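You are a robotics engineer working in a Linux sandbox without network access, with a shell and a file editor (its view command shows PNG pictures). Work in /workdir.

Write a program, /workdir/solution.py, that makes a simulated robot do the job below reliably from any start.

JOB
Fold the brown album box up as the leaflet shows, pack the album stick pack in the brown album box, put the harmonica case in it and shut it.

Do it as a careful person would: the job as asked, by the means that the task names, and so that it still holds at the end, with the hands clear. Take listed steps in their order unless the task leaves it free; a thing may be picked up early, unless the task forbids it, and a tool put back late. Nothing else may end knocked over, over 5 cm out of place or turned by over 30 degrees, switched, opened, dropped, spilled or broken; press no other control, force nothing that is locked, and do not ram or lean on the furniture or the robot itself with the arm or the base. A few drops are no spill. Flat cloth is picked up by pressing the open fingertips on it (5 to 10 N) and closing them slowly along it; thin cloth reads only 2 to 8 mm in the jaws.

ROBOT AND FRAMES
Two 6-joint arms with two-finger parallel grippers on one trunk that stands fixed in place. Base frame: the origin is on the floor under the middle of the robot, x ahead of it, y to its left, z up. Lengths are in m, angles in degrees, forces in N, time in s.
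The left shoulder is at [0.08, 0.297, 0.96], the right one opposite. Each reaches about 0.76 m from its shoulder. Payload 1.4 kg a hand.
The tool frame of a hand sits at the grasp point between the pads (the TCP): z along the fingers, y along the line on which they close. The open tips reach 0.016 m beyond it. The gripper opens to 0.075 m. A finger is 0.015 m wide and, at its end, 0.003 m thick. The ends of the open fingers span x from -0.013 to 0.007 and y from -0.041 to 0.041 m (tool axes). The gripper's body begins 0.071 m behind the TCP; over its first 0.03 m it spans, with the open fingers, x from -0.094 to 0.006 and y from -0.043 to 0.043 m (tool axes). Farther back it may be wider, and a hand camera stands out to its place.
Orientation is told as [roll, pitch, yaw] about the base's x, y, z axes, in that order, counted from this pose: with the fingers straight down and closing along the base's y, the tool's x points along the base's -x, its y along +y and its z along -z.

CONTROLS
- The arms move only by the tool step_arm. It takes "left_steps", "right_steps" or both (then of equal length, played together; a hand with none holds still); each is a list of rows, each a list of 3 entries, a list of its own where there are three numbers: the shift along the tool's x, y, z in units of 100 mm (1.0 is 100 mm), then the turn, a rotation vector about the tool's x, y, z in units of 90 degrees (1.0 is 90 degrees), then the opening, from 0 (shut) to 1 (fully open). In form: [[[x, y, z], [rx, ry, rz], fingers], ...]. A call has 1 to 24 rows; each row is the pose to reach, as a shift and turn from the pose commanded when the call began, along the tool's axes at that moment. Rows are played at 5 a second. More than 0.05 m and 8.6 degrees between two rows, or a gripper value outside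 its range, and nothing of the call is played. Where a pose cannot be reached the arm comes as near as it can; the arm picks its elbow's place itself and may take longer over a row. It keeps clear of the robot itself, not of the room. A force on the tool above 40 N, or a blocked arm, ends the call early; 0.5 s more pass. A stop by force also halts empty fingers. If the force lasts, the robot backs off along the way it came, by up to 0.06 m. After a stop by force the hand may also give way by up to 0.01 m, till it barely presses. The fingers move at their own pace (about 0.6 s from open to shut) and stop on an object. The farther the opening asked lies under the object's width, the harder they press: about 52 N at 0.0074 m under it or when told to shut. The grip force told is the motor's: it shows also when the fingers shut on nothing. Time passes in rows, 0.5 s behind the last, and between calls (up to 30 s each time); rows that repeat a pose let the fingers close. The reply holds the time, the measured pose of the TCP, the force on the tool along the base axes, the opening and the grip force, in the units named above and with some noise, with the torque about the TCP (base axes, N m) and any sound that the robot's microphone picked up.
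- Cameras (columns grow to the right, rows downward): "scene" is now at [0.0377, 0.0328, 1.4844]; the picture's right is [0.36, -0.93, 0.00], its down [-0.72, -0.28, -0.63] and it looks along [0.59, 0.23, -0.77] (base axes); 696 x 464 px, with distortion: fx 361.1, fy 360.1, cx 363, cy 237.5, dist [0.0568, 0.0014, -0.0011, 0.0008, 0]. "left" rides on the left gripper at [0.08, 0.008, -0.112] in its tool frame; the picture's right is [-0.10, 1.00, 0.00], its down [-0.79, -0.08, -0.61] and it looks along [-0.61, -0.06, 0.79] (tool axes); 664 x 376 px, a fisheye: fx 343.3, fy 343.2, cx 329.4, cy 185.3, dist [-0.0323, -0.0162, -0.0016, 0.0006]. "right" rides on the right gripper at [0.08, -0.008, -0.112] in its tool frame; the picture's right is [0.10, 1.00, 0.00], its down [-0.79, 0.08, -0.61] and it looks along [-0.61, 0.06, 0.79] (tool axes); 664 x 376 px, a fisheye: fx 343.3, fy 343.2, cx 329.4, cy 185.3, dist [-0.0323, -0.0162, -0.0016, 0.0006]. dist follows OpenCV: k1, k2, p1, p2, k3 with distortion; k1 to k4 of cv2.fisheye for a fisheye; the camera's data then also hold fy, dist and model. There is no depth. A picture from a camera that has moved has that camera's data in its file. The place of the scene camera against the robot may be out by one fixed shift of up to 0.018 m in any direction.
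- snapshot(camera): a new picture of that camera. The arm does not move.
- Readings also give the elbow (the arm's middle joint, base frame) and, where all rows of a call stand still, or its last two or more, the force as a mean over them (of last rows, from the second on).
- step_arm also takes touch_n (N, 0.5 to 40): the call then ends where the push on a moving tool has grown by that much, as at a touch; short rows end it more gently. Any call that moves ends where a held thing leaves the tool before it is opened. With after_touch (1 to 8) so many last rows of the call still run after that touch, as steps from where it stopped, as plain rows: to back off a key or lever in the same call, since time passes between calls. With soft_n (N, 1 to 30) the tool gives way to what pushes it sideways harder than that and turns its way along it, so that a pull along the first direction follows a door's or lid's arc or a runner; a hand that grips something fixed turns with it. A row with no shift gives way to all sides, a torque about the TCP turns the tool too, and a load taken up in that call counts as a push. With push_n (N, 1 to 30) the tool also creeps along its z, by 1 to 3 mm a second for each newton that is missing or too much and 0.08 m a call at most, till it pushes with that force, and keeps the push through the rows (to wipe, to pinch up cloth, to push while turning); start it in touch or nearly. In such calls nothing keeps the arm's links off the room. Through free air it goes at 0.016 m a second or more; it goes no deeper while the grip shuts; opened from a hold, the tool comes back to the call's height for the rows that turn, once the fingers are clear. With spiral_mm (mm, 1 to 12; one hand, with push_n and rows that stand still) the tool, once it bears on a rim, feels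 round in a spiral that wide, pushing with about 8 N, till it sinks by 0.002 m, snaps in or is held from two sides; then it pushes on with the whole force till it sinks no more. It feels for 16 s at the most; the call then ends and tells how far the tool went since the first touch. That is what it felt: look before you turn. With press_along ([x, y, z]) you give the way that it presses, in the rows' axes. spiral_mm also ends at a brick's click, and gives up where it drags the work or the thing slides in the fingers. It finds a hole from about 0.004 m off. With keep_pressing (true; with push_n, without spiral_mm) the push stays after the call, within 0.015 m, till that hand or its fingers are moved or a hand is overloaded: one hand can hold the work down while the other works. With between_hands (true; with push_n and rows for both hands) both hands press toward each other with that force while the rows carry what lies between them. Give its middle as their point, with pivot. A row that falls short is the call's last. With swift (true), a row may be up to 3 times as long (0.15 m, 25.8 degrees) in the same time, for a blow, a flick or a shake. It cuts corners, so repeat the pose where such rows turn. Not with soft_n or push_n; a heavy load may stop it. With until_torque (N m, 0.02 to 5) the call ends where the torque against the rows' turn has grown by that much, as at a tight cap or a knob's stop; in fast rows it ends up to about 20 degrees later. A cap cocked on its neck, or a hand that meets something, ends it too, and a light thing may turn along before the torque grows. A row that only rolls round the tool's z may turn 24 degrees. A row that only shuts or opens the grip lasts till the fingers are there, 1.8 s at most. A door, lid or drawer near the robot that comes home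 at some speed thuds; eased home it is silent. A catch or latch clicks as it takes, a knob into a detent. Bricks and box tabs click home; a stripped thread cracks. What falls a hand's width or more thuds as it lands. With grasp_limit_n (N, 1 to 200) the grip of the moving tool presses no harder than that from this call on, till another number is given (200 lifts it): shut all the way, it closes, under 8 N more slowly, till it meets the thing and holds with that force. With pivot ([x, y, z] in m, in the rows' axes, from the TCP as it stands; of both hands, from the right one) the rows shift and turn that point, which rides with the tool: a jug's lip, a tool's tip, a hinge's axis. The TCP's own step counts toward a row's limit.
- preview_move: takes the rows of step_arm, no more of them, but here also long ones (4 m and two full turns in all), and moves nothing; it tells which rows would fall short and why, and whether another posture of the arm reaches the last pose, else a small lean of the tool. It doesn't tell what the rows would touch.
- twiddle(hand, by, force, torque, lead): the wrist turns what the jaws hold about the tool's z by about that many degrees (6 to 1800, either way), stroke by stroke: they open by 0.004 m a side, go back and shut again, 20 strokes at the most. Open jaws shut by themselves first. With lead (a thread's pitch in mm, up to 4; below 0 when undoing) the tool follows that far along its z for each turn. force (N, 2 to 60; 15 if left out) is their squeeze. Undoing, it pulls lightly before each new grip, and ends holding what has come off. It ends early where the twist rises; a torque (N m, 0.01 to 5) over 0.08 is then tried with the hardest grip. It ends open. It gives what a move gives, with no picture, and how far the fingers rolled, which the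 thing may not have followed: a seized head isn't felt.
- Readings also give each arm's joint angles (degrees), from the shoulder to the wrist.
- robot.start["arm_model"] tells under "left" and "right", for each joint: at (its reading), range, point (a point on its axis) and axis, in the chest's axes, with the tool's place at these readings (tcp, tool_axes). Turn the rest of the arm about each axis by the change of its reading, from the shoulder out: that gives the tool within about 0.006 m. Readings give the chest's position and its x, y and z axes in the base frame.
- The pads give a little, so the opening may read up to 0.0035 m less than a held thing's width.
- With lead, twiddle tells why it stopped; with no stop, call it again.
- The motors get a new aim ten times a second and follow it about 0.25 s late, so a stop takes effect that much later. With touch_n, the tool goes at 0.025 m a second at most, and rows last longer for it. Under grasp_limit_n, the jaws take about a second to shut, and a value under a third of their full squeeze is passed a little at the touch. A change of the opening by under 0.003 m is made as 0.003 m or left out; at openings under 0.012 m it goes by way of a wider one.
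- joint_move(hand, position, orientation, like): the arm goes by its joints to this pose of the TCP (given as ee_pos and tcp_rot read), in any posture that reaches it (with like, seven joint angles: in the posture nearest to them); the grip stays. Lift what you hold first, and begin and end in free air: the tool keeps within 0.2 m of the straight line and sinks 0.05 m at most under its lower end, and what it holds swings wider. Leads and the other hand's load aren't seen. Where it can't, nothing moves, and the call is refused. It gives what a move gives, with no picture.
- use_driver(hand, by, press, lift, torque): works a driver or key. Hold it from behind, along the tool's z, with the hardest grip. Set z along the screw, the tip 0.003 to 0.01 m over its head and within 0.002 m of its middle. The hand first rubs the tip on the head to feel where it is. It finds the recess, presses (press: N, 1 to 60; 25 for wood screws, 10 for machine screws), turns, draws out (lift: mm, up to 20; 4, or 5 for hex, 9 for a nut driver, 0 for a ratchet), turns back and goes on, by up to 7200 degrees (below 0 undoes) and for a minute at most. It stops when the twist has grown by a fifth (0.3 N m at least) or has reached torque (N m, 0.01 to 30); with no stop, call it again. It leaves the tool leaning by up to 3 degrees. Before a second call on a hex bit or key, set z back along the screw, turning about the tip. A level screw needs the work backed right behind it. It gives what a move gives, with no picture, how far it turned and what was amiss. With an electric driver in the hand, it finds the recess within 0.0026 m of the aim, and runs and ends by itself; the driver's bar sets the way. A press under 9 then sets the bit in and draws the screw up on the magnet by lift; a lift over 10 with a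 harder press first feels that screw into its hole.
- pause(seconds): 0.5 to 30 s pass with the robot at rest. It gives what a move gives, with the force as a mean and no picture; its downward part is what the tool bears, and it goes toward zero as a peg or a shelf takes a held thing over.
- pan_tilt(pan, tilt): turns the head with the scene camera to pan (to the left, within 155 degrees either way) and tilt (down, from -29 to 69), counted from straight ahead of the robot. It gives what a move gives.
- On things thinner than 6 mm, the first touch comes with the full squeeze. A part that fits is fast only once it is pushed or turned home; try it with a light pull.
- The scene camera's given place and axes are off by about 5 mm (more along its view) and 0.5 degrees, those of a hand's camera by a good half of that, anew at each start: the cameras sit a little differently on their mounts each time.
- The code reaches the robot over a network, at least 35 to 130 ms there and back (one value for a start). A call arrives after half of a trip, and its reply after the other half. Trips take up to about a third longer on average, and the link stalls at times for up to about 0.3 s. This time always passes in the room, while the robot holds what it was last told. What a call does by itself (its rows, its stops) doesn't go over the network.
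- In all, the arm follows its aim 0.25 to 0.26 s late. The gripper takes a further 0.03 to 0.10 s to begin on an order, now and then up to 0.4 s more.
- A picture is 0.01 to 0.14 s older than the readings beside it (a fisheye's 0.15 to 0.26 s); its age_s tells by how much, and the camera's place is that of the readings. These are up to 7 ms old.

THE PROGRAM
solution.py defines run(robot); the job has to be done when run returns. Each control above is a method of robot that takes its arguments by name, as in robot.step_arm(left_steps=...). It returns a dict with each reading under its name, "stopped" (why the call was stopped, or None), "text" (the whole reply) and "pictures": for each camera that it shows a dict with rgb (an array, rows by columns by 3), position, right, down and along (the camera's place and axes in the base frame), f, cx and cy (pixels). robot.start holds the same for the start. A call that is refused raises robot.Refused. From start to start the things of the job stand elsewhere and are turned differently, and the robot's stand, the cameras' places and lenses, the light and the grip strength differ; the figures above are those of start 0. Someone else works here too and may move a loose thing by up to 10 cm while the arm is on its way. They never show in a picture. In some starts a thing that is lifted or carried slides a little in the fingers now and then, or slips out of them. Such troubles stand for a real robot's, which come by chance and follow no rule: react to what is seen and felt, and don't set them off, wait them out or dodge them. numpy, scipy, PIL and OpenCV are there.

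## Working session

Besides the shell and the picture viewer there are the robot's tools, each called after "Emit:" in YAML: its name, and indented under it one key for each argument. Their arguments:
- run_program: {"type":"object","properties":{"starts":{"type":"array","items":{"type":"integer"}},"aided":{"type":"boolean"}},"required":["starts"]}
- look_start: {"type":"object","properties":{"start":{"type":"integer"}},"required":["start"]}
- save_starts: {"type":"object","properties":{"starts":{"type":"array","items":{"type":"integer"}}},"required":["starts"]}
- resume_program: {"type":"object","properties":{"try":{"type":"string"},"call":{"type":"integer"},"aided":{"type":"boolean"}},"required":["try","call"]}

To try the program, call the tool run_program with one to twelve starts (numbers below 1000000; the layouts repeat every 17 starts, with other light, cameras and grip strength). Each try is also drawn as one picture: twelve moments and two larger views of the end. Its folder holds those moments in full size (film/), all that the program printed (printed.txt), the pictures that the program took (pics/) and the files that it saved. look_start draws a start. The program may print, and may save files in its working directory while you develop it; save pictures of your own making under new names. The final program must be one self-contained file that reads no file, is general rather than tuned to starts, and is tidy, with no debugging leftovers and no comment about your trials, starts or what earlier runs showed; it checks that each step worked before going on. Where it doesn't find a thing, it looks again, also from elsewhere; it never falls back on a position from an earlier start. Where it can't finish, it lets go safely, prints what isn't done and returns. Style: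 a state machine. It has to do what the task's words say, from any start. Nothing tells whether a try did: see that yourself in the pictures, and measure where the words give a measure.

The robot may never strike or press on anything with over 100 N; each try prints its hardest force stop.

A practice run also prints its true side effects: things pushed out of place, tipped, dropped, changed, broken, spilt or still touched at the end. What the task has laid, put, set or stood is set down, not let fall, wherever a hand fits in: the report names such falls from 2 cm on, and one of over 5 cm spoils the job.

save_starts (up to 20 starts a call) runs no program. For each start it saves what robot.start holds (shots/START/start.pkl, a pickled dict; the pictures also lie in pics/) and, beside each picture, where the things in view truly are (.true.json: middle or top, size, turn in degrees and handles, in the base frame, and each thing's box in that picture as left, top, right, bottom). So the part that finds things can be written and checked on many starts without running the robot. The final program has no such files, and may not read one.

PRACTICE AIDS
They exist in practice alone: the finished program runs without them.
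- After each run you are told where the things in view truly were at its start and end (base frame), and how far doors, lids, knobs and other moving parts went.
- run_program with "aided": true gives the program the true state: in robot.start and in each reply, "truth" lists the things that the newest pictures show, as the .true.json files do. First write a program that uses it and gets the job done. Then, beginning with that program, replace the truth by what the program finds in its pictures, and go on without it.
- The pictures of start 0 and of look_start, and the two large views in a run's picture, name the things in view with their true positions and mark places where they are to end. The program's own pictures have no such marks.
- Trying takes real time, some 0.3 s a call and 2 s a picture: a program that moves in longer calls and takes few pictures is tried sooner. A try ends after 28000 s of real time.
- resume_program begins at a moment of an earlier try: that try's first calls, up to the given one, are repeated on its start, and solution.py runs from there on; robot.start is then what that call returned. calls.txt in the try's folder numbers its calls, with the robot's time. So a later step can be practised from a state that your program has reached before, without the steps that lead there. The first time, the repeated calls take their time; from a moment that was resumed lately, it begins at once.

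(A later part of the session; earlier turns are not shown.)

```bash
cd /workdir/dev; sed -n '/^class Packer/,/^class Puller/p' src/55_strokes.py; cat src/35_find.py
```

```text
class Packer:
    """Holds an item by its long sides; the hand may lean along the item."""

    WAYS = ((0, 180), range(-20, 45, 5))

    def __init__(self, frames, item, turn, lean):
        self.item, self.lean, self.cost = item, lean, abs(lean) / 10
        self.berth = Footing(on_card(frames, item.berth, 7, 0), bearing(frames[0][0][:, 1]) + turn)

    @property
    def outline(self):
        return [self.vantage(self.berth), self.pose(self.berth, 70, WIDE), self.pose(self.berth, THICK)]

    def vantage(self, footing):
        pose = self.pose(footing, 0, WIDE)
        back = pose.R @ (0.02, 0, -0.075)
        return pose.but(at=pose.at + back + EZ * (0.07 - back[2]))

    def pose(self, footing, up, spare=0, press=0, shut=False):
        """The fingertips are at the item when that stands `up` mm over this footing."""
        return Pose(footing.place + EZ * (up + 7) / 1000, facing(footing.turn, self.lean),
                    min(self.item.size[1] + spare / 1000, FULL_OPEN), push=-EZ * press, aim=0 if shut else None)

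    def holds(self, arm):
        return abs(arm.width - self.item.size[1]) < 0.006

    def take(self, arm):
        footing = self.item.footing
        arm.glide(self.pose(footing, 35, 20), self.pose(footing, 0, 20), speed=0.05)
        arm.glide(self.pose(footing, 0, 3), dwell=1)
        arm.glide(self.pose(footing, 0, shut=True), dwell=8, grasp_limit_n=25)
        return self.holds(arm)

    def way(self, hand, start, obstacles):
        """Poses that take the item from this footing to over its berth, no higher than it and the hand need."""
        places = np.linspace(start.place, self.berth.place, 16)
        turns = np.linspace(*[wrap(end.turn - bearing(end.place - ROOT[hand])) for end in (start, self.berth)], 16)
        footings = [Footing(place, turn + bearing(place - ROOT[hand])) for place, turn in zip(places, turns)]
        ups = []
        for footing in footings:
            pose = self.pose(footing, 0)
            middles, radii = hand_balls(pose.tcp, pose.R, pose.width)
            feet, reach = np.vstack([middles - EZ * radii[:, None], footing.place]), np.append(radii + 0.025, 0.085)
            apart = obstacles[:, None] - feet
            ups.append(apart[np.linalg.norm(apart[..., :2], axis=-1) < reach][:, 2].max(initial=0) * 1000 + 13)
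        return [self.pose(footing, up, shut=True) for footing, up in zip(footings, ndimage.maximum_filter1d(ups, 3))]

    def carry(self, arm, obstacles):
        """Sets the item down at its berth, or back where it was if the way is barred; tells whether it got there."""
        way = self.way(arm.hand, self.item.footing, obstacles)
        for part in (way[:1], way[1:8], way[8:], [self.pose(self.berth, 14, shut=True)]):
            went = arm.glide(*part, speed=0.1)
            if not self.holds(arm):
                return False
            if not went:
                arm.glide(*[self.pose(self.item.footing, up, shut=True) for up in (70, 11)])
                arm.glide(self.pose(self.item.footing, 0, press=3, shut=True), speed=0.02)
                return False
        arm.glide(self.pose(self.berth, THICK, press=3, shut=True), speed=0.02)
        return self.holds(arm)

    def release(self, arm):
        here = arm.here().but(width=min(self.item.size[1] + 0.014, FULL_OPEN))
        arm.glide(here, dwell=3, grasp_limit_n=200)
        arm.glide(here.but(at=(*here.at[:2], TABLE + 0.08)))


class Puller:


# ---------------------------------------------------------------- finding things on the table

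class Chart:
    """A square map of the table's plane; columns run along x and rows along y."""

    def __init__(self, middle, half, cell):
        self.middle, self.cell, self.count = np.array(middle[:2], float), cell, int(half / cell)
        self.shape = (2 * self.count + 1,) * 2

    def warp(self, camera, image, falloff=0):
        """The picture laid on the table; far parts count for less by this power of their distance."""
        k = np.arange(-self.count, self.count + 1) * self.cell
        ground = np.dstack([*np.meshgrid(self.middle[0] + k, self.middle[1] + k), np.full(self.shape, TABLE)])
        rays = unit(ground - camera.place)
        pixels = np.where((rays @ camera.axes[2] > 0.1)[..., None], camera.project(ground), -9)
        laid = cv2.remap(image.astype(np.float32), pixels.astype(np.float32), None, cv2.INTER_LINEAR)
        return laid * (abs(rays[..., 2]) ** falloff).astype(np.float32) if falloff else laid

    def fill(self, polygons, ring=0):
        """Ones within the polygons, and minus ones in a ring of this width round them."""
        mask = np.zeros(self.shape, np.float32)
        for polygon in polygons:
            corners = (np.array(polygon)[:, :2] - self.middle) / self.cell + self.count
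            cv2.fillConvexPoly(mask, cv2.convexHull(np.round(corners * 8).astype(np.int32)), 1, shift=3)
        size = 2 * int(ring / self.cell) + 1
        return 2 * mask - cv2.dilate(mask, cv2.getStructuringElement(cv2.MORPH_ELLIPSE, (size, size)))

    def overlay(self, level, stencil, turns):
        """The footing of the stencil's middle at which it agrees best with the map, and how well."""
        best, middle = (-np.inf,), (len(stencil) - 1) / 2
        for turn in turns:
            turned = cv2.warpAffine(stencil, cv2.getRotationMatrix2D((middle, middle), -turn, 1), stencil.shape)
            _, score, _, corner = cv2.minMaxLoc(cv2.matchTemplate(level.astype(np.float32), turned, cv2.TM_CCORR))
            best = max(best, (score, corner, turn))
        place = self.middle + (np.array(best[1]) + middle - self.count) * self.cell
        return Footing(place, best[2]), best[0] / abs(stencil).sum()

    def search(self, level, stencil, span):
        rough = self.overlay(level, stencil, range(-span, span + 1, 4))[0]
        return self.overlay(level, stencil, rough.turn + np.arange(-3, 3.1))


def shadow(camera, points):
    """Where the rays from the camera through these points meet the table."""
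    rays = points - camera.place
    return camera.place + rays * ((TABLE - camera.place[2]) / np.minimum(rays[..., 2:], -0.01))


def rectangle(length, width):
    return np.array([(1, 1, 0), (-1, 1, 0), (-1, -1, 0), (1, -1, 0)]) * (length / 2, width / 2, 0)


class Footing:
    """Where a thing stands on the table and how it is turned."""

    def __init__(self, place, turn):
        self.place, self.turn, self.R = np.array([*place[:2], TABLE]), turn, rot(EZ * turn)

    def world(self, points):
        return self.place + np.asarray(points) @ self.R.T

    def local(self, points):
        return (points - self.place) @ self.R


WORKSPACE = (0.5, 0.15)
TABLE_SIZE = np.array([0.80, 0.935])
LEAFLET = np.array([(x, y, z) for x, z in ((0, 0), (0.134, 0.265), (0.193, 0)) for y in (-0.21, 0.21)])


def overlay_card(belief, view, x, span, turn):
    """Slides and turns the card's shadow over the picture; gives the state at which it lies best."""
    camera, box = belief.camera(view, x)[0], belief.part["box"]
    cell, middle = 0.0025 if camera.fisheye and turn < 20 else 0.005, x[box][:2] / 1000
    chart = Chart(middle, 0.4 + span, cell)
    stencil = Chart(middle, 0.4, cell).fill([shadow(camera, slab) for slab in CARD.slabs(belief.frames(x))], 0.02)
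    footing, _ = chart.search(chart.warp(camera, view.card, 2 * camera.fisheye), stencil, turn)
    x = x.copy()
    x[box] = (*footing.place[:2] * 1000, x[box][2] + footing.turn)
    return x


def scan_crease(belief, view, x, crease, low, high):
    """Tries a crease's angles against the picture; gives the states with the likeliest, the best first."""
    camera, moving = belief.camera(view, x)[0], carried_by(crease)
    still, scores = np.zeros(view.card.shape, np.uint8), []
    for i, slab in enumerate(CARD.slabs(belief.frames(x))):
        if i not in moving:
            paint_hull(still, camera, slab)
    flutes = np.minimum(view.flutes, 0.2) * (1 - view.blind)
    states = [belief.bent(x, {crease: angle}) for angle in np.arange(low, high + 1, 2.5)]
    for frames in map(belief.frames, states):
        slabs, mask = CARD.slabs(frames), still.copy()
        for i in moving:
            paint_hull(mask, camera, slabs[i])
        _, pixels, normals = CARD.rims(frames, camera, moving)
        beside = np.maximum(sample(flutes, pixels + normals * 6), sample(flutes, pixels - normals * 6))
        scores.append(view.card[mask > 0].sum() + 400 * (sample(flutes, pixels) - beside).sum())
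    scores -= 5 * np.minimum(abs(np.array(states) - x)[:, belief.slot(crease)], 20)       # for want of a clear sign
    tops = ndimage.maximum_filter1d(scores, 5)
    return [states[i] for i in np.argsort(scores)[::-1] if scores[i] == tops[i]][:2]


def spill(belief, view, x):
    """How much card the picture shows just outside the model, and lacks within it, as a share of the model."""
    camera, mask = belief.camera(view, x)[0], np.zeros(view.card.shape, np.uint8)
    for slab in CARD.slabs(belief.frames(x)):
        paint_hull(mask, camera, slab)
    outside, inside = (cv2.distanceTransform(m, cv2.DIST_L2, 3) for m in (1 - mask, mask))
    extra = (view.card > 0.5) & (outside > 2) & (outside < (35 if camera.fisheye else 12))
    lacking = (view.card < -0.5) & (inside > 3) & (view.brown > -0.06) & (view.rgb.sum(2) > 150)
    return (extra | lacking).sum() / ((mask > view.blind).sum() + 1)


def fit_from(belief, view, x, unsure):
    """Fits the card from this state on; the merit is the share of edges that fit, less tolls for spill and going far."""
    trial, box = belief.copy(), belief.part["box"]
    for crease in unsure:
        trial.reset(belief.slot(crease), x[belief.slot(crease)], 6)
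    trial.loosen(box, np.maximum(abs(x - belief.x)[box] - (8, 8, 3), 0))
    x, cov, share = trial.fit_card(view, x, (10, 6, 3, 3) if view.name != "scene" else (5, 3, 3))
    far = np.clip(np.linalg.norm((x - belief.x)[box] * (1, 1, 3)) / 1000 - 0.01, 0, 0.06)
    return Fit(share - far - spill(belief, view, x), x, cov)


def second_thoughts(belief, view, fit, unsure, crease):
    """Scans a crease anew from a fit; gives the best fit, with a handicap for those that the scan does not favour."""
    slot, states = belief.slot(crease), scan_crease(belief, view, fit.x, crease, *unsure[crease])
    fits = [fit] + [fit_from(belief, view, x, unsure) for x in states if abs(x[slot] - fit.x[slot]) > 5]
    return max(fits, key=lambda fit: fit.merit - 0.06 * (abs(fit.x[slot] - states[0][slot]) > 5))


def best_fit(belief, view, unsure, span, turn):
    """The best of the fits that begin where the card should be, and where its shadow lies best."""
    unfolded, best = belief.bent(belief.x, {crease: low for crease, (low, _) in unsure.items()}), Fit(0, None, None)
    for x, slid in [(belief.x, True), (belief.x, False)] + [(unfolded, True)] * bool(unsure):
        x = overlay_card(belief, view, x, span, turn) if slid else x
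        for crease, limits in unsure.items():
            x = scan_crease(belief, view, x, crease, *limits)[0]
        fit = fit_from(belief, view, overlay_card(belief, view, x, 0.01, 0) if slid and unsure else x, unsure)
        for crease in unsure:
            fit = second_thoughts(belief, view, fit, unsure, crease)
        best = max(best, fit, key=merit)
        if best.merit > 0.85:
            break
    return best


def locate(belief, view, unsure=None, span=0.03, turn=4, least=0.6):
    """Brings the belief into line with a picture; `unsure` gives the range of each crease that may be anywhere in it."""
    return belief.adopt(best_fit(belief, view, unsure or {}, span, turn), least)


def best_guess(belief, view, guesses, span, turn):
    """Locates the card from each of several guesses at its creases, and keeps what fits best."""
    fits = []
    for guess in guesses:
        trial = belief.copy()
        trial.x = belief.bent(belief.x, {crease: likely for crease, (_, likely, _) in guess.items()})
        fits.append(best_fit(trial, view, {crease: (low, high) for crease, (low, _, high) in guess.items()}, span, turn))
        if fits[-1].merit > 0.9:
            break
    return belief.adopt(max(fits, key=merit))


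def find_table_and_leaflet(view, camera, frames):
    """The table is the patch of the colour that surrounds the card; the leaflet's foot is a straight gap in it."""
    chart, frame = Chart(WORKSPACE, 1.1, 0.005), Chart((0, 0), 0.68, 0.005)
    seen = chart.warp(camera, 1 - view.blind) > 0.99
    brown, light = (chart.warp(camera, image) for image in (view.brown, np.log(view.rgb.sum(2) + 1)))
    card = chart.fill(CARD.slabs(frames), 0.01) != 0
    around = (chart.fill(CARD.slabs(frames), 0.05) != 0) & ~card & seen
    alike = np.minimum((0.016 - abs(brown - np.percentile(brown[around], 35))) / 0.006,
                       (0.45 - abs(light - np.median(light[around]))) / 0.1)
    alike = np.where(card, 1, np.clip(alike, -1, 1) * seen)
    top = frame.fill([rectangle(*TABLE_SIZE)], 0.05)
    table, _ = chart.search(np.maximum(alike, -0.3), top, 90)
    foot = frame.fill([rectangle(0.12, 0.42) + (0.06, 0, 0)], 0.03)
    foot[:, frame.count + 6:] = np.maximum(foot[:, frame.count + 6:], 0) / 3
    leaflet, score = chart.search(-alike * chart.fill([table.world(rectangle(*TABLE_SIZE - 0.04))]), foot, 100)
    hidden = chart.fill([shadow(camera, leaflet.world(LEAFLET))])
    table, _ = chart.overlay(alike * (1 - hidden) + hidden * 0.3, top, leaflet.turn + np.arange(-2, 3.0))
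    return (table, leaflet) if score > 0.6 else (None, None)


class Item:
    """A thing to be packed: a block that is told by its colour."""

    DIRECTIONS = np.array([(cos(a), sin(a)) for a in range(0, 360, 12)])

    def __init__(self, name, size, colour, berth):
        self.name, self.dimensions, self.colour, self.berth = name, np.array(size), np.array(colour), berth
        self.size, self.footing = self.dimensions, None

    def corners(self, footing=None, size=None):
        return (footing or self.footing).world((CUBE + EZ) * (self.size if size is None else size) / 2)

    def top(self):
        grid = [(x, y, 1) for x in np.linspace(-0.5, 0.5, 11) for y in np.linspace(-0.5, 0.5, 5)]
        return self.footing.world(grid * self.size)

    def fits(self, patch, screen, least, camera, table):
        """The block, flat and on edge, fitted to each blob that has this share of its outline clear of the screen."""
        patch = cv2.morphologyEx(patch.astype(np.uint8), cv2.MORPH_CLOSE, np.ones((3, 3), np.uint8))
        cut = cv2.dilate(np.pad(screen[2:-2, 2:-2], 2, constant_values=1).astype(np.uint8), np.ones((5, 5), np.uint8))
        for outline in cv2.findContours(patch, cv2.RETR_EXTERNAL, cv2.CHAIN_APPROX_NONE)[0]:
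            pixels = outline[:, 0]
            ground = shadow(camera, camera.place + camera.rays(pixels))
            area = cv2.contourArea(cv2.convexHull(ground[:, :2].astype(np.float32))) / self.dimensions[:2].prod()
            if not 0.4 < area < 3.5 or (abs(table.local(ground.mean(0))[:2]) > TABLE_SIZE / 2 + 0.04).any():
                continue
            extent = ground[:, :2] @ self.DIRECTIONS.T
            whole = cut[tuple(pixels[extent.argmax(0)].T[::-1])] == 0
            if whole.mean() < least:
                continue

            def misfit(x, size):
                edge = shadow(camera, self.corners(Footing(x[:2] / 1000, x[2]), size))[:, :2] @ self.DIRECTIONS.T
                excess = (edge.max(0) - extent.max(0)) * 1000 - blur
                return np.where(excess > 0, excess * (0.05 + 0.6 * whole), excess)

            blur = np.linalg.norm(ground.mean(0) - camera.place) / camera.focal[0] * 500
            axis = np.linalg.svd(ground[:, :2] - ground[:, :2].mean(0), full_matrices=False)[2][0]
            for size, handicap in ((self.dimensions, 1), (self.dimensions[[0, 2, 1]], 3)):
                fit = least_squares(misfit, [*ground.mean(0)[:2] * 1000, np.arctan2(axis[1], axis[0]) / RAD],
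                                    loss="soft_l1", args=(size,))
                yield abs(fit.fun).mean() * handicap, Footing(fit.x[:2] / 1000, fit.x[2]), size

    def find(self, view, camera, table, screened=False):
        """Measures the block by its colour, also where that spills on the card or, if need be, is screened by it."""
        level = view.tint(self.colour.T).min(-1) * (view.blind == 0)
        fits = [(error + handicap, *fit) for strength, handicap in ((0.13, 0), (0.2, 1))
                for error, *fit in self.fits(level > strength, view.blind, 0.6, camera, table) if error + handicap < 5]
        if screened and not fits:
            screen = np.maximum(view.blind, (view.card > 0) & (level < 0.065))
            fits = [fit for fit in self.fits(level > 0.13, screen, 0.4, camera, table) if fit[0] < 7]
        if fits:
            _, self.footing, self.size = min(fits, key=lambda fit: fit[0])
        return bool(fits)


def packing_list():
    return [Item("album stick pack", (0.085, 0.05, 0.018), [(1.1, -1.1, 0), (3.7, -7.4, 3.7)], -31),
            Item("harmonica case", (0.108, 0.036, 0.023), [(-1.4, 0, 1.4)], 39)]
```

View /workdir/runs/103_start126/film.png

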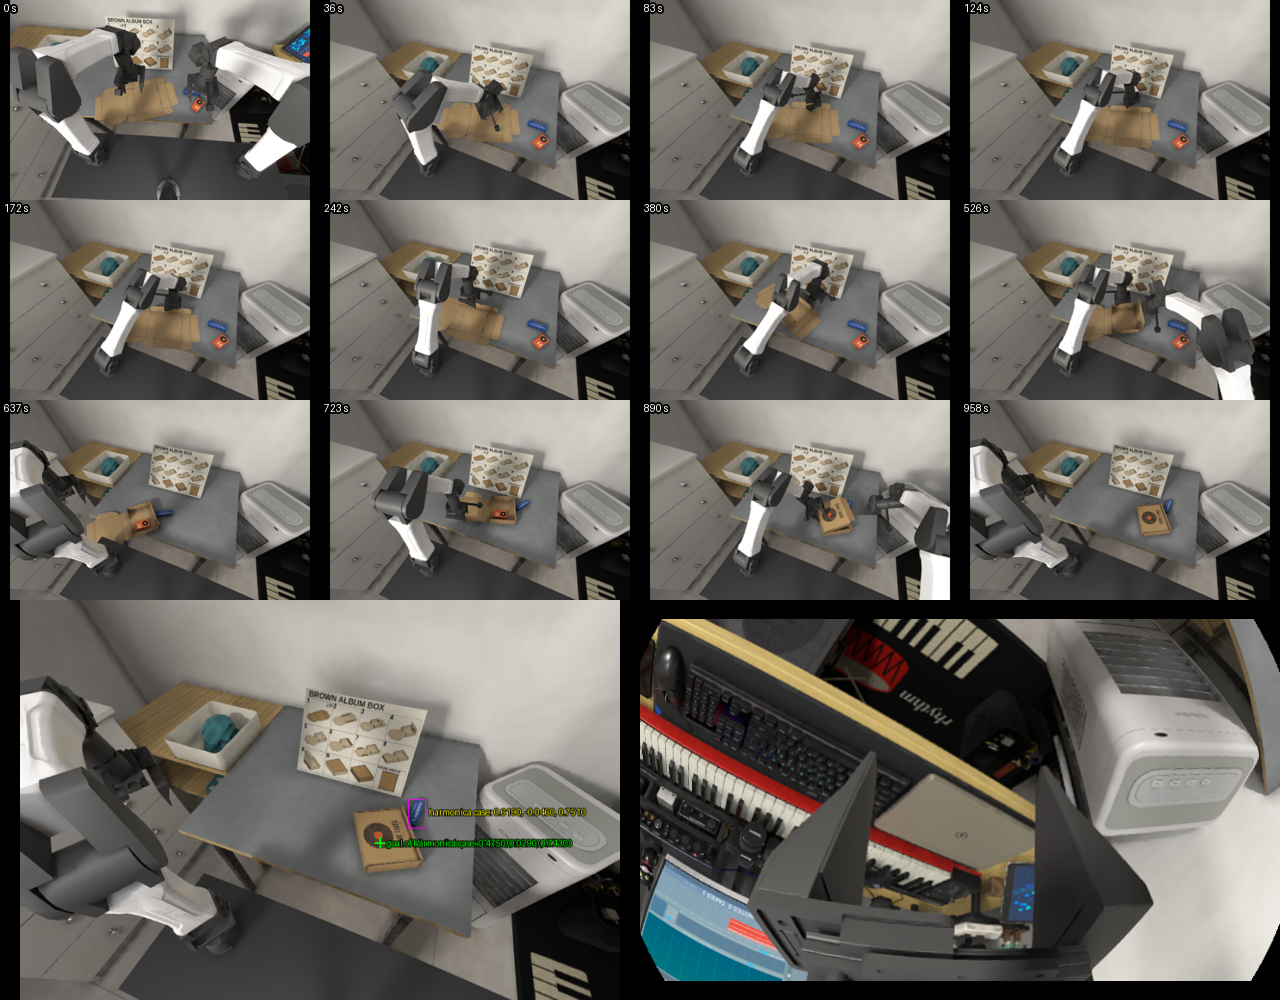

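```bash
cd /workdir; for d in runs/10[0-3]_*/ runs/09[0-9]_*/; do [ -f $d/log.txt ] && { echo -n "$(basename $d): "; grep -E "^[0-9]+ (carry|release) " $d/log.txt | awk '/carry/{l=$4; b=b (($0 ~ /box\(/)?"B":"")} /release/{if(l!=""){printf "%s%s ", l, b; l=""; b=""}}'; echo; }; done 2>/dev/null | head -60; sed -n 1,60p dev/src/20_card.py | grep -nE "HALF|WALL|THICK|HEIGHT" | head; grep -n "303\b" runs/103_start126/calls.txt | cut -c1-600
```

```text
100_start101: (-37,9,9) (31,6,5) 
100_start60: (-34,1,8) (33,11,7) 
100_start77: (-37,5,7) (34,8,7) (33,9,3) 
100_start85: (-40,5,6) (34,9,6) 
100_start86: (-37,9,10) (34,7,8) 
100_start87: (-38,11,6) 
100_start88: (-38,9,9) (33,8,8) 
100_start89: 
100_start90: (-40,5,6) (31,6,6) 
100_start91: (-37,7,8) (36,8,8) 
100_start92: (-39,8,6) (35,7,8) 
100_start93: (-36,5,5) (37,12,7) 
102_start104: (-39,8,4) (35,8,7) 
102_start105: (-36,4,4) (34,6,7) 
103_start104: (-38,9,5) (34,9,7) 
103_start115: (-35,6,7) (34,7,6) 
103_start116: (-39,8,6) (33,11,8) 
103_start117: (-43,9,5) (29,9,6) 
103_start118: (-37,9,9) (33,6,8) 
103_start119: (-37,8,8) (32,-106,69) (35,13,7) 
103_start121: (-38,9,5) (34,11,6) 
103_start122: (-39,9,4) (31,10,8) 
103_start123: (-39,6,6) (32,9,6) 
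103_start125: (-35,8,10) (35,6,8) (32,9,70) (34,10,6) 
103_start126: (-37,9,8) (40,5,20)B 
103_start128: (-35,4,7) (33,7,6) 
090_start40: (-43,3,6) (35,2,8) 
091_start41: (-41,9,6) (41,6,7) 
092_start38: 
093_start45: (-37,3,5) (33,11,5) 
093_start46: (-42,7,6) (37,11,8) 
093_start47: (-37,7,7) (36,7,8) 
093_start48: (-40,7,6) (32,10,8) 
093_start49: (-39,10,4) (32,7,8) 
093_start50: (-34,13,8) (34,5,6) 
093_start51: (-37,11,8) (33,11,7) 
093_start52: (-33,13,8) (31,8,9) 
093_start53: (-40,9,4) (33,8,7) 
093_start54: (-40,9,4) (32,6,5) 
093_start55: (-40,10,5) (31,7,5)B 
093_start56: (71,490,275) (-39,4,6) (74,490,279) (31,5,9) 
095_start111: (-35,8,13) (30,8,5) 
095_start57: (-36,9,8) (33,8,8) 
095_start58: (-35,8,9) (35,9,8) 
095_start60: (-34,4,10) (34,8,6) 
095_start67: (-36,10,8) (35,3,7) 
095_start74: (-37,5,10) (33,9,8) 
095_start75: (-40,9,8) (38,6,8) 
095_start76: (-40,9,7)B (34,11,6) 
095_start77: (-38,4,7) (35,5,7) 
095_start78: (-34,14,10) (37,14,7) 
095_start84: (-33,11,14) (34,6,10) 
095_start94: (-37,2,6) (32,7,6) 
098_start57: 
098_start58: 
098_start60: 
098_start67: 
098_start74: 
098_start75: 
098_start77: 
5:THICK = 3.0
6:HALF_X, HALF_Y, WALL = 96.6, 81.7, 49.0
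16:        "base": (None, None, None, band(HALF_X, -HALF_Y, HALF_X, HALF_Y)),
17:        "front": ("base", (0, -HALF_Y), (0, -1), band(98, -HALF_Y, 98, -132)),
20:        "back": ("base", (0, HALF_Y), (0, 1), band(HALF_X, HALF_Y, HALF_X, 131.8)),
26:        "side": ("base", (HALF_X, 0), (1, 0), [(HALF_X, -78.3), (145.8, -78.3), (145.8, 78.3), (HALF_X, 78.3)]),
52:            planes = [(0, 0, 1, THICK), (0, 0, -1, 0)]
303:303 623.2 s step_arm
```

```bash
cd /workdir/dev; cat x5.py; cat mk.sh; cat final.sh; sed -n '/def glide/,/def swing/p' src/40_arm.py; grep -n "def follow" -A48 src/40_arm.py
```

```text
OPT.update(save=True)
#!/bin/bash
# mk.sh [extra files]: library + dbg + extras -> solution.py and dev/lib.py
cd /workdir/dev; cat src/[1-7]*.py dbg.py > lib.py; cat lib.py "$@" > ../solution.py; python3 -m py_compile ../solution.py; rm -rf ../__pycache__
#!/bin/sh
cd /workdir/dev
cat src/[1-7]*.py > ../solution.py
python3 -m py_compile ../solution.py && echo compiled
    def glide(self, *way, **options):
        return self.rig.move({self: way}, **options)

    def catch_up(self, goal, limit):
        """Aims the farther from now on, the more the hand trails this pose."""
        short = goal.at - self.here(goal.point).at
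        self.lead = np.clip(self.lead + 0.7 * unit(short) * max(np.linalg.norm(short) - 0.001, 0), -limit, limit)

    def swing(self, path, width):
208:    def follow(self, goals, limit=0.025, **options):
209-        """Moves each hand to its pose, and lets it catch up from then on."""
210-        went = self.move({arm: [goal] for arm, goal in goals.items()}, **{"speed": 0.05, **options})
211-        for arm, goal in goals.items():
212-            arm.catch_up(goal, limit)
213-        return went
214-
215-    def view(self, name):
216-        """Takes a picture, once the arms have come to rest."""
217-        for _ in range(4):
218-            before = [arm.q for arm in self.arms.values()]
219-            picture = self.call("snapshot", camera=name)["pictures"][name]
220-            if abs(np.subtract(before, [arm.q for arm in self.arms.values()])).max() < 0.3:
221-                break
222-            self.call("pause", seconds=0.5)
223-        view = View(name, picture, {hand: arm.state() for hand, arm in self.arms.items()})
224-        self.belief.admit(view)
225-        return view
```

```bash
cd /workdir/dev; cp -r src src_bak_1740; python3 - <<'E'
from ed import *
edit('55_strokes.py',
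 ("self.pose(self.berth, 70, WIDE), self.pose(self.berth, THICK)]","self.pose(self.berth, 72, WIDE), self.pose(self.berth, THICK)]"),
 ('''"""Poses that take the item from this footing to over its berth, no higher than it and the hand need."""''',
  '''"""Poses that take the item from this footing to over its berth, with room for it to slide down in the fingers."""'''),
 (".max(initial=0) * 1000 + 13)", ".max(initial=-0.01) * 1000 + 24)"))
edit('65_bench.py',
 ('''        self.poor_looks += 1
        self.park_both()
        self.belief.loosen(self.belief.part["box"], (15, 15, 6))
        if not any(locate(self.belief, view, self.unsure, 0.15, 40) for view in self.head_views()):
            raise Trouble("the box is not found as it should be")
        raise Setback
''','''        self.poor_looks += 1
        self.find_box()
        raise Setback

    def find_box(self):
        """Finds the card with the head's camera, also where it has been shifted a good way."""
        self.park_both()
        self.belief.loosen(self.belief.part["box"], (15, 15, 6))
        if not any(locate(self.belief, view, self.unsure, *search)
                   for view in self.head_views() for search in ((0.15, 40), (0.25, 60))):
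            raise Trouble("the box is not found as it should be")
'''))
edit('70_job.py',
 ('''        self.watcher = None
        set_down = packer.take(arm) and packer.carry(arm, self.obstacles(item))
        if set_down:
            item.footing = packer.berth
        packer.release(arm)
        self.sight(item, arm, packer.vantage(item.footing))
        if set_down and self.is_in_box(item):
            self.loose.remove(item)
        self.touched()
        return "pack"
''','''        set_down = packer.take(arm) and packer.carry(arm, self.obstacles(item))
        packer.release(arm)
        self.touched()
        if set_down:
            item.footing = packer.berth
            self.travel(arm, packer.vantage(item.footing))
            if not self.glance(arm, least=0.55):
                self.find_box()
        self.sight(item, arm, packer.vantage(item.footing))
        if set_down and self.is_in_box(item):
            self.loose.remove(item)
        return "pack"
'''))
E
sed -n '/def way(self, hand, start/,/maximum_filter1d/p' src/55_strokes.py; grep -n "TABLE =" src/*.py; ./mk.sh; cat mockall.sh
```

```text
    def way(self, hand, start, obstacles):
        """Poses that take the item from this footing to over its berth, with room for it to slide down in the fingers."""
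        places = np.linspace(start.place, self.berth.place, 16)
        turns = np.linspace(*[wrap(end.turn - bearing(end.place - ROOT[hand])) for end in (start, self.berth)], 16)
        footings = [Footing(place, turn + bearing(place - ROOT[hand])) for place, turn in zip(places, turns)]
        ups = []
        for footing in footings:
            pose = self.pose(footing, 0)
            middles, radii = hand_balls(pose.tcp, pose.R, pose.width)
            feet, reach = np.vstack([middles - EZ * radii[:, None], footing.place]), np.append(radii + 0.025, 0.085)
            apart = obstacles[:, None] - feet
            ups.append(apart[np.linalg.norm(apart[..., :2], axis=-1) < reach][:, 2].max(initial=-0.01) * 1000 + 24)
        return [self.pose(footing, up, shut=True) for footing, up in zip(footings, ndimage.maximum_filter1d(ups, 3))]
src/10_geom.py:18:TABLE = 0.74
cd /workdir/dev; (python3 mock.py 0 1 2 3 4 5 6 7 8 > /tmp/a.txt & python3 mock.py 9 10 11 12 13 14 15 16 > /tmp/b.txt; wait); cat /tmp/a.txt /tmp/b.txt | cut -c1-100 | grep -v "^The box\|^mock"; for n in $(seq 0 16); do echo "$(grep -h "^mock $n " /tmp/a.txt /tmp/b.txt | cut -d' ' -f2,4,8,10): s$(grep -c 'take\b' /tmp/mock/$n/log.txt) f$(grep -c '== fetch' /tmp/mock/$n/log.txt) $(grep ROOM /tmp/mock/$n/log.txt | uniq | grep -o "'[-0-9]*')" | tr -d "')" | tr '\n' ' ')"; done
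```

```bash
cd /workdir/dev; time sh mockall.sh; grep -h "^mock" /tmp/a.txt /tmp/b.txt | cut -c1-120; grep -hc "^The box" /tmp/a.txt /tmp/b.txt
```

```text
0 789 0 18: s18 f1 25 25 20 9 8 22 18 23 24 17 19 25 19 18 20 
1 844 0 19: s20 f2 14 25 18 8 18 19 18 23 17 12 17 23 17 16 21 
2 840 0 17: s20 f0 25 21 25 8 25 19 17 25 23 16 19 19 19 14 8 
3 858 0 18: s18 f1 25 21 23 8 13 8 18 25 24 21 20 14 20 12 17 
4 843 0 17: s18 f1 25 22 24 5 22 19 19 22 23 18 17 20 17 8 11 
5 871 0 18: s20 f1 25 19 25 9 19 8 19 24 24 21 19 18 19 14 16 
6 792 0 18: s18 f0 13 15 25 11 25 11 10 23 22 8 12 19 12 9 23 
7 800 0 19: s18 f0 14 12 25 16 19 21 6 23 22 8 11 25 11 10 15 
8 801 0 15: s16 f0 25 13 22 5 18 19 15 24 23 14 18 22 18 10 19 
9 857 0 17: s22 f2 18 12 20 9 17 25 14 23 14 25 20 25 20 19 20 
10 777 0 17: s16 f0 14 15 22 16 25 14 18 24 22 15 18 25 18 9 22 
11 797 0 18: s18 f1 25 20 20 9 9 22 18 13 24 16 20 25 20 18 21 
12 818 0 16: s18 f0 25 20 24 8 25 11 16 24 23 15 17 25 17 12 12 
13 793 0 16: s18 f1 25 10 11 10 19 25 12 23 24 8 19 25 19 17 20 
14 857 0 17: s18 f1 22 19 25 10 16 11 18 24 19 22 19 20 19 10 16 
15 868 0 18: s20 f1 25 17 25 9 12 10 19 25 24 20 18 15 18 8 9 
16 823 0 19: s18 f0 13 10 25 9 25 12 8 23 16 19 12 19 12 11 18 
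mock 0 time 789 calls 431 oor 0 cpu 18
mock 1 time 844 calls 451 oor 0 cpu 19
mock 2 time 840 calls 448 oor 0 cpu 17
mock 3 time 858 calls 445 oor 0 cpu 18
mock 4 time 843 calls 446 oor 0 cpu 17
mock 5 time 871 calls 456 oor 0 cpu 18
mock 6 time 792 calls 427 oor 0 cpu 18
mock 7 time 800 calls 430 oor 0 cpu 19
mock 8 time 801 calls 423 oor 0 cpu 15
mock 9 time 857 calls 460 oor 0 cpu 17
mock 10 time 777 calls 417 oor 0 cpu 17
mock 11 time 797 calls 429 oor 0 cpu 18
mock 12 time 818 calls 432 oor 0 cpu 16
mock 13 time 793 calls 431 oor 0 cpu 16
mock 14 time 857 calls 441 oor 0 cpu 17
mock 15 time 868 calls 449 oor 0 cpu 18
mock 16 time 823 calls 429 oor 0 cpu 19
9
8
real	2m39.736s
user	4m54.030s
sys	0m1.807s
```

```bash
cd /workdir/dev; ./final.sh; awk 'length>125' ../solution.py; grep -c "" ../solution.py; grep -nE "truth|dbg|pickle|open\(" ../solution.py | head; rm -rf ../__pycache__; cp ../solution.py sol_104.py
```

```text
compiled
2709
```

Emit:
run_program:
  starts: [129,130,131,132,133,134,135,136,137,142,143,144]

```text
start 129: the program ran to its end; ended at 1031 s after 523 calls; force stops 0; side effects: none; picture: runs/104_start129/film.png
truly, at the start (base frame, m): brown album box middle [0.396, 0.147, 0.741], turned 2.0 degrees; album stick pack middle [0.41, -0.117, 0.749], turned -62.0 degrees; brown album box inside top [0.396, 0.149, 0.743], turned 2.0 degrees; harmonica case middle [0.539, -0.065, 0.751], turned 98.0 degrees; brown album box back wall middle [0.393, 0.253, 0.741], turned to -0.0 degrees (shut 90.0, open 0.0); brown album box left back ear middle [0.272, 0.249, 0.741], turned to 0.0 degrees (shut 90.0, open 0.0); brown album box left side middle [0.275, 0.144, 0.741], turned to 0.0 degrees (shut 90.0, open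 0.0); brown album box inner wall middle [0.401, -0.015, 0.741], turned to 0.0 degrees (shut 90.0, open 0.0); brown album box left lid wing middle [0.279, 0.354, 0.741], turned to 0.0 degrees (shut 90.0, open 0.0); brown album box lid middle [0.39, 0.354, 0.741], turned to 0.0 degrees (shut 90.0, open 0.0); brown album box wall top middle [0.4, 0.013, 0.741], turned to -0.0 degrees (shut 90.0, open 0.0); brown album box left front ear middle [0.278, 0.036, 0.741], turned to -0.0 degrees (shut 90.0, open 0.0); brown album box front wall middle [0.399, 0.041, 0.741], turned to -0.0 degrees (shut 90.0, open 0.0); brown album box right back ear middle [0.514, 0.256, 0.741], turned to 0.0 degrees (shut 90.0, open 0.0); brown album box right side middle [0.517, 0.15, 0.741], turned to 0.0 degrees (shut 90.0, open 0.0); brown album box right lid wing middle [0.501, 0.36, 0.741], turned to 0.0 degrees (shut 90.0, open 0.0)
truly, at the end (base frame, m): brown album box middle [0.404, 0.053, 0.741], turned 15.0 degrees; album stick pack middle [0.365, 0.053, 0.752], turned -76.0 degrees; brown album box inside top [0.404, 0.054, 0.743], turned 15.0 degrees; harmonica case middle [0.435, 0.073, 0.754], turned 105.0 degrees; desk mat middle [0.194, -0.844, 0.751], turned 180.0 degrees
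truly, parts that move: brown album box back wall turns from 90 (shut) to 0 (open) degrees: -0 at the start, -0.7 to 90.5 on the way, 87.6 at the end; brown album box left back ear turns from 90 (shut) to 0 (open) degrees: 0 at the start, -6.2 to 157.4 on the way, 89.4 at the end; brown album box left side turns from 90 (shut) to 0 (open) degrees: 0 at the start, 0 to 138.6 on the way, 89.7 at the end; brown album box inner wall turns from 90 (shut) to 0 (open) degrees: 0 at the start, 0 to 109 on the way, 96.6 at the end; brown album box left lid wing turns from 90 (shut) to 0 (open) degrees: 0 at the start, 0 to 158.1 on the way, 93.1 at the end; brown album box lid turns from 90 (shut) to 0 (open) degrees: 0 at the start, -2.8 to 94.9 on the way, 94.9 at the end; brown album box wall top turns from 90 (shut) to 0 (open) degrees: -0 at the start, -0.1 to 93 on the way, 82.5 at the end; brown album box left front ear turns from 90 (shut) to 0 (open) degrees: -0 at the start, -6 to 147.9 on the way, 89.6 at the end
The box is folded, packed and shut.

start 130: the program ran to its end; ended at 1053 s after 522 calls; force stops 1, the hardest at 40 N; side effects: none; picture: runs/104_start130/film.png
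truly, at the start (base frame, m): brown album box middle [0.4, 0.17, 0.741], turned 61.0 degrees; album stick pack middle [0.555, -0.096, 0.749], turned -173.0 degrees; brown album box inside top [0.398, 0.17, 0.743], turned 61.0 degrees; harmonica case middle [0.646, 0.053, 0.751], turned -166.0 degrees; brown album box back wall middle [0.307, 0.222, 0.741], turned to -0.0 degrees (shut 90.0, open 0.0); brown album box right back ear middle [0.367, 0.327, 0.741], turned to 0.0 degrees (shut 90.0, open 0.0); brown album box left back ear middle [0.248, 0.116, 0.741], turned to 0.0 degrees (shut 90.0, open 0.0); brown album box right side middle [0.459, 0.275, 0.741], turned to 0.0 degrees (shut 90.0, open 0.0); brown album box lid middle [0.219, 0.271, 0.741], turned to 0.0 degrees (shut 90.0, open 0.0); brown album box left side middle [0.34, 0.064, 0.741], turned to 0.0 degrees (shut 90.0, open 0.0); brown album box right lid wing middle [0.271, 0.37, 0.741], turned to 0.0 degrees (shut 90.0, open 0.0); brown album box front wall middle [0.492, 0.117, 0.741], turned to -0.0 degrees (shut 90.0, open 0.0); brown album box left lid wing middle [0.162, 0.176, 0.741], turned to 0.0 degrees (shut 90.0, open 0.0); brown album box wall top middle [0.517, 0.104, 0.741], turned to -0.0 degrees (shut 90.0, open 0.0); brown album box right front ear middle [0.553, 0.222, 0.741], turned to -0.0 degrees (shut 90.0, open 0.0); brown album box left front ear middle [0.434, 0.011, 0.741], turned to -0.0 degrees (shut 90.0, open 0.0)
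truly, at the end (base frame, m): brown album box middle [0.504, 0.022, 0.741], turned 30.0 degrees; album stick pack middle [0.466, 0.008, 0.752], turned -60.0 degrees; brown album box inside top [0.503, 0.023, 0.743], turned 30.0 degrees; harmonica case middle [0.53, 0.045, 0.754], turned 122.0 degrees; album box leaflet middle [0.565, 0.46, 0.873], turned -45.0 degrees; teal band t-shirt middle [0.112, 0.846, 0.776], its own corners (two of the hem, then the upper outer ends) [[0.053, 0.899, 0.745], [0.109, 0.853, 0.745], [0.077, 0.741, 0.745], [0.127, 0.939, 0.745]], the middle of its top edge [0.155, 0.77, 0.749], 21% lying open; shirt basket middle [0.103, 0.841, 0.785], turned -135.0 degrees
truly, parts that move: brown album box back wall turns from 90 (shut) to 0 (open) degrees: -0 at the start, -1.4 to 90.6 on the way, 87.6 at the end; brown album box right back ear turns from 90 (shut) to 0 (open) degrees: 0 at the start, -13 to 152.8 on the way, 89.6 at the end; brown album box left back ear turns from 90 (shut) to 0 (open) degrees: 0 at the start, -8.3 to 162 on the way, 89.4 at the end; brown album box right side turns from 90 (shut) to 0 (open) degrees: 0 at the start, 0 to 142.2 on the way, 89.7 at the end; brown album box lid turns from 90 (shut) to 0 (open) degrees: 0 at the start, -3.1 to 94.9 on the way, 94.9 at the end; brown album box left side turns from 90 (shut) to 0 (open) degrees: 0 at the start, 0 to 138.5 on the way, 89.7 at the end; brown album box right lid wing turns from 90 (shut) to 0 (open) degrees: 0 at the start, 0 to 161.4 on the way, 94.8 at the end; brown album box front wall turns from 90 (shut) to 0 (open) degrees: -0 at the start, -0 to 91.4 on the way, 89.5 at the end
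The box is folded, packed and shut.

start 131: the program ran to its end; ended at 1063 s after 499 calls; force stops 1, the hardest at 40 N; side effects: none; picture: runs/104_start131/film.png
truly, at the start (base frame, m): brown album box middle [0.347, 0.128, 0.741], turned 41.0 degrees; album stick pack middle [0.537, -0.05, 0.749], turned 77.0 degrees; brown album box inside top [0.346, 0.129, 0.743], turned 41.0 degrees; harmonica case middle [0.631, 0.054, 0.751], turned -36.0 degrees; brown album box right back ear middle [0.368, 0.287, 0.741], turned to 0.0 degrees (shut 90.0, open 0.0); brown album box back wall middle [0.277, 0.208, 0.741], turned to -0.0 degrees (shut 90.0, open 0.0); brown album box right side middle [0.438, 0.208, 0.741], turned to 0.0 degrees (shut 90.0, open 0.0); brown album box right lid wing middle [0.292, 0.359, 0.741], turned to 0.0 degrees (shut 90.0, open 0.0); brown album box lid middle [0.21, 0.284, 0.741], turned to 0.0 degrees (shut 90.0, open 0.0); album box leaflet middle [0.53, 0.424, 0.873], turned -45.0 degrees; brown album box left back ear middle [0.186, 0.128, 0.741], turned to 0.0 degrees (shut 90.0, open 0.0); brown album box right front ear middle [0.509, 0.127, 0.741], turned to -0.0 degrees (shut 90.0, open 0.0); brown album box front wall middle [0.417, 0.048, 0.741], turned to -0.0 degrees (shut 90.0, open 0.0); brown album box left lid wing middle [0.125, 0.213, 0.741], turned to 0.0 degrees (shut 90.0, open 0.0); brown album box lid flap middle [0.147, 0.356, 0.741], turned to 0.0 degrees (shut 90.0, open 0.0); brown album box left side middle [0.256, 0.048, 0.741], turned to 0.0 degrees (shut 90.0, open 0.0)
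truly, at the end (base frame, m): brown album box middle [0.298, 0.215, 0.742], turned 24.0 degrees; album stick pack middle [0.537, -0.05, 0.749], turned 77.0 degrees; brown album box inside top [0.297, 0.217, 0.743], turned 24.0 degrees; harmonica case middle [0.631, 0.054, 0.751], turned -36.0 degrees; brown album box lid flap middle [0.174, 0.492, 0.754], turned to 0.6 degrees (shut 90.0, open 0.0); brown album box lid middle [0.213, 0.405, 0.747], turned to 4.5 degrees (shut 90.0, open 0.0); brown album box right lid wing middle [0.313, 0.453, 0.747], turned to 0.0 degrees (shut 90.0, open 0.0); brown album box left lid wing middle [0.111, 0.362, 0.747], turned to 1.0 degrees (shut 90.0, open 0.0); brown album box right back ear middle [0.331, 0.315, 0.769], turned to 90.7 degrees (shut 90.0, open 0.0); brown album box back wall middle [0.254, 0.313, 0.742], turned to -0.5 degrees (shut 90.0, open 0.0); brown album box left back ear middle [0.164, 0.272, 0.766], turned to 0.1 degrees (shut 90.0, open 0.0); album box leaflet middle [0.533, 0.426, 0.873], turned -46.0 degrees; shirt basket middle [0.068, 0.806, 0.785], turned -135.0 degrees; brown album box right side middle [0.388, 0.256, 0.766], turned to 85.1 degrees (shut 90.0, open 0.0); brown album box left side middle [0.207, 0.175, 0.766], turned to 84.5 degrees (shut 90.0, open 0.0)
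truly, parts that move: brown album box right back ear turns from 90 (shut) to 0 (open) degrees: 0 at the start, -14.1 to 158.5 on the way, 90.7 at the end; brown album box back wall turns from 90 (shut) to 0 (open) degrees: -0 at the start, -2.3 to 2.5 on the way, -0.5 at the end; brown album box right side turns from 90 (shut) to 0 (open) degrees: 0 at the start, 0 to 142.8 on the way, 85.1 at the end; brown album box right lid wing turns from 90 (shut) to 0 (open) degrees: 0 at the start, -0.2 to 0.6 on the way, 0 at the end; brown album box lid turns from 90 (shut) to 0 (open) degrees: 0 at the start, -0.1 to 18.4 on the way, 4.5 at the end; brown album box left back ear turns from 90 (shut) to 0 (open) degrees: 0 at the start, -12.4 to 0.1 on the way, 0.1 at the end; brown album box right front ear turns from 90 (shut) to 0 (open) degrees: -0 at the start, -13.9 to 145.3 on the way, 85.4 at the end; brown album box front wall turns from 90 (shut) to 0 (open) degrees: -0 at the start, -0 to 91 on the way, 51.1 at the end
Stopped, as it did not come right in several tries. Not done: roll the front wall over the ears and lock it; make sure that the front wall is locked; pack the items; draw an item nearer; fold the lid's wings and flap; bring the lid over; tuck the flap in and press the lid shut; make sure that the lid stays shut.

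start 132: the program ran to its end; ended at 981 s after 510 calls; force stops 0; side effects: none; picture: runs/104_start132/film.png
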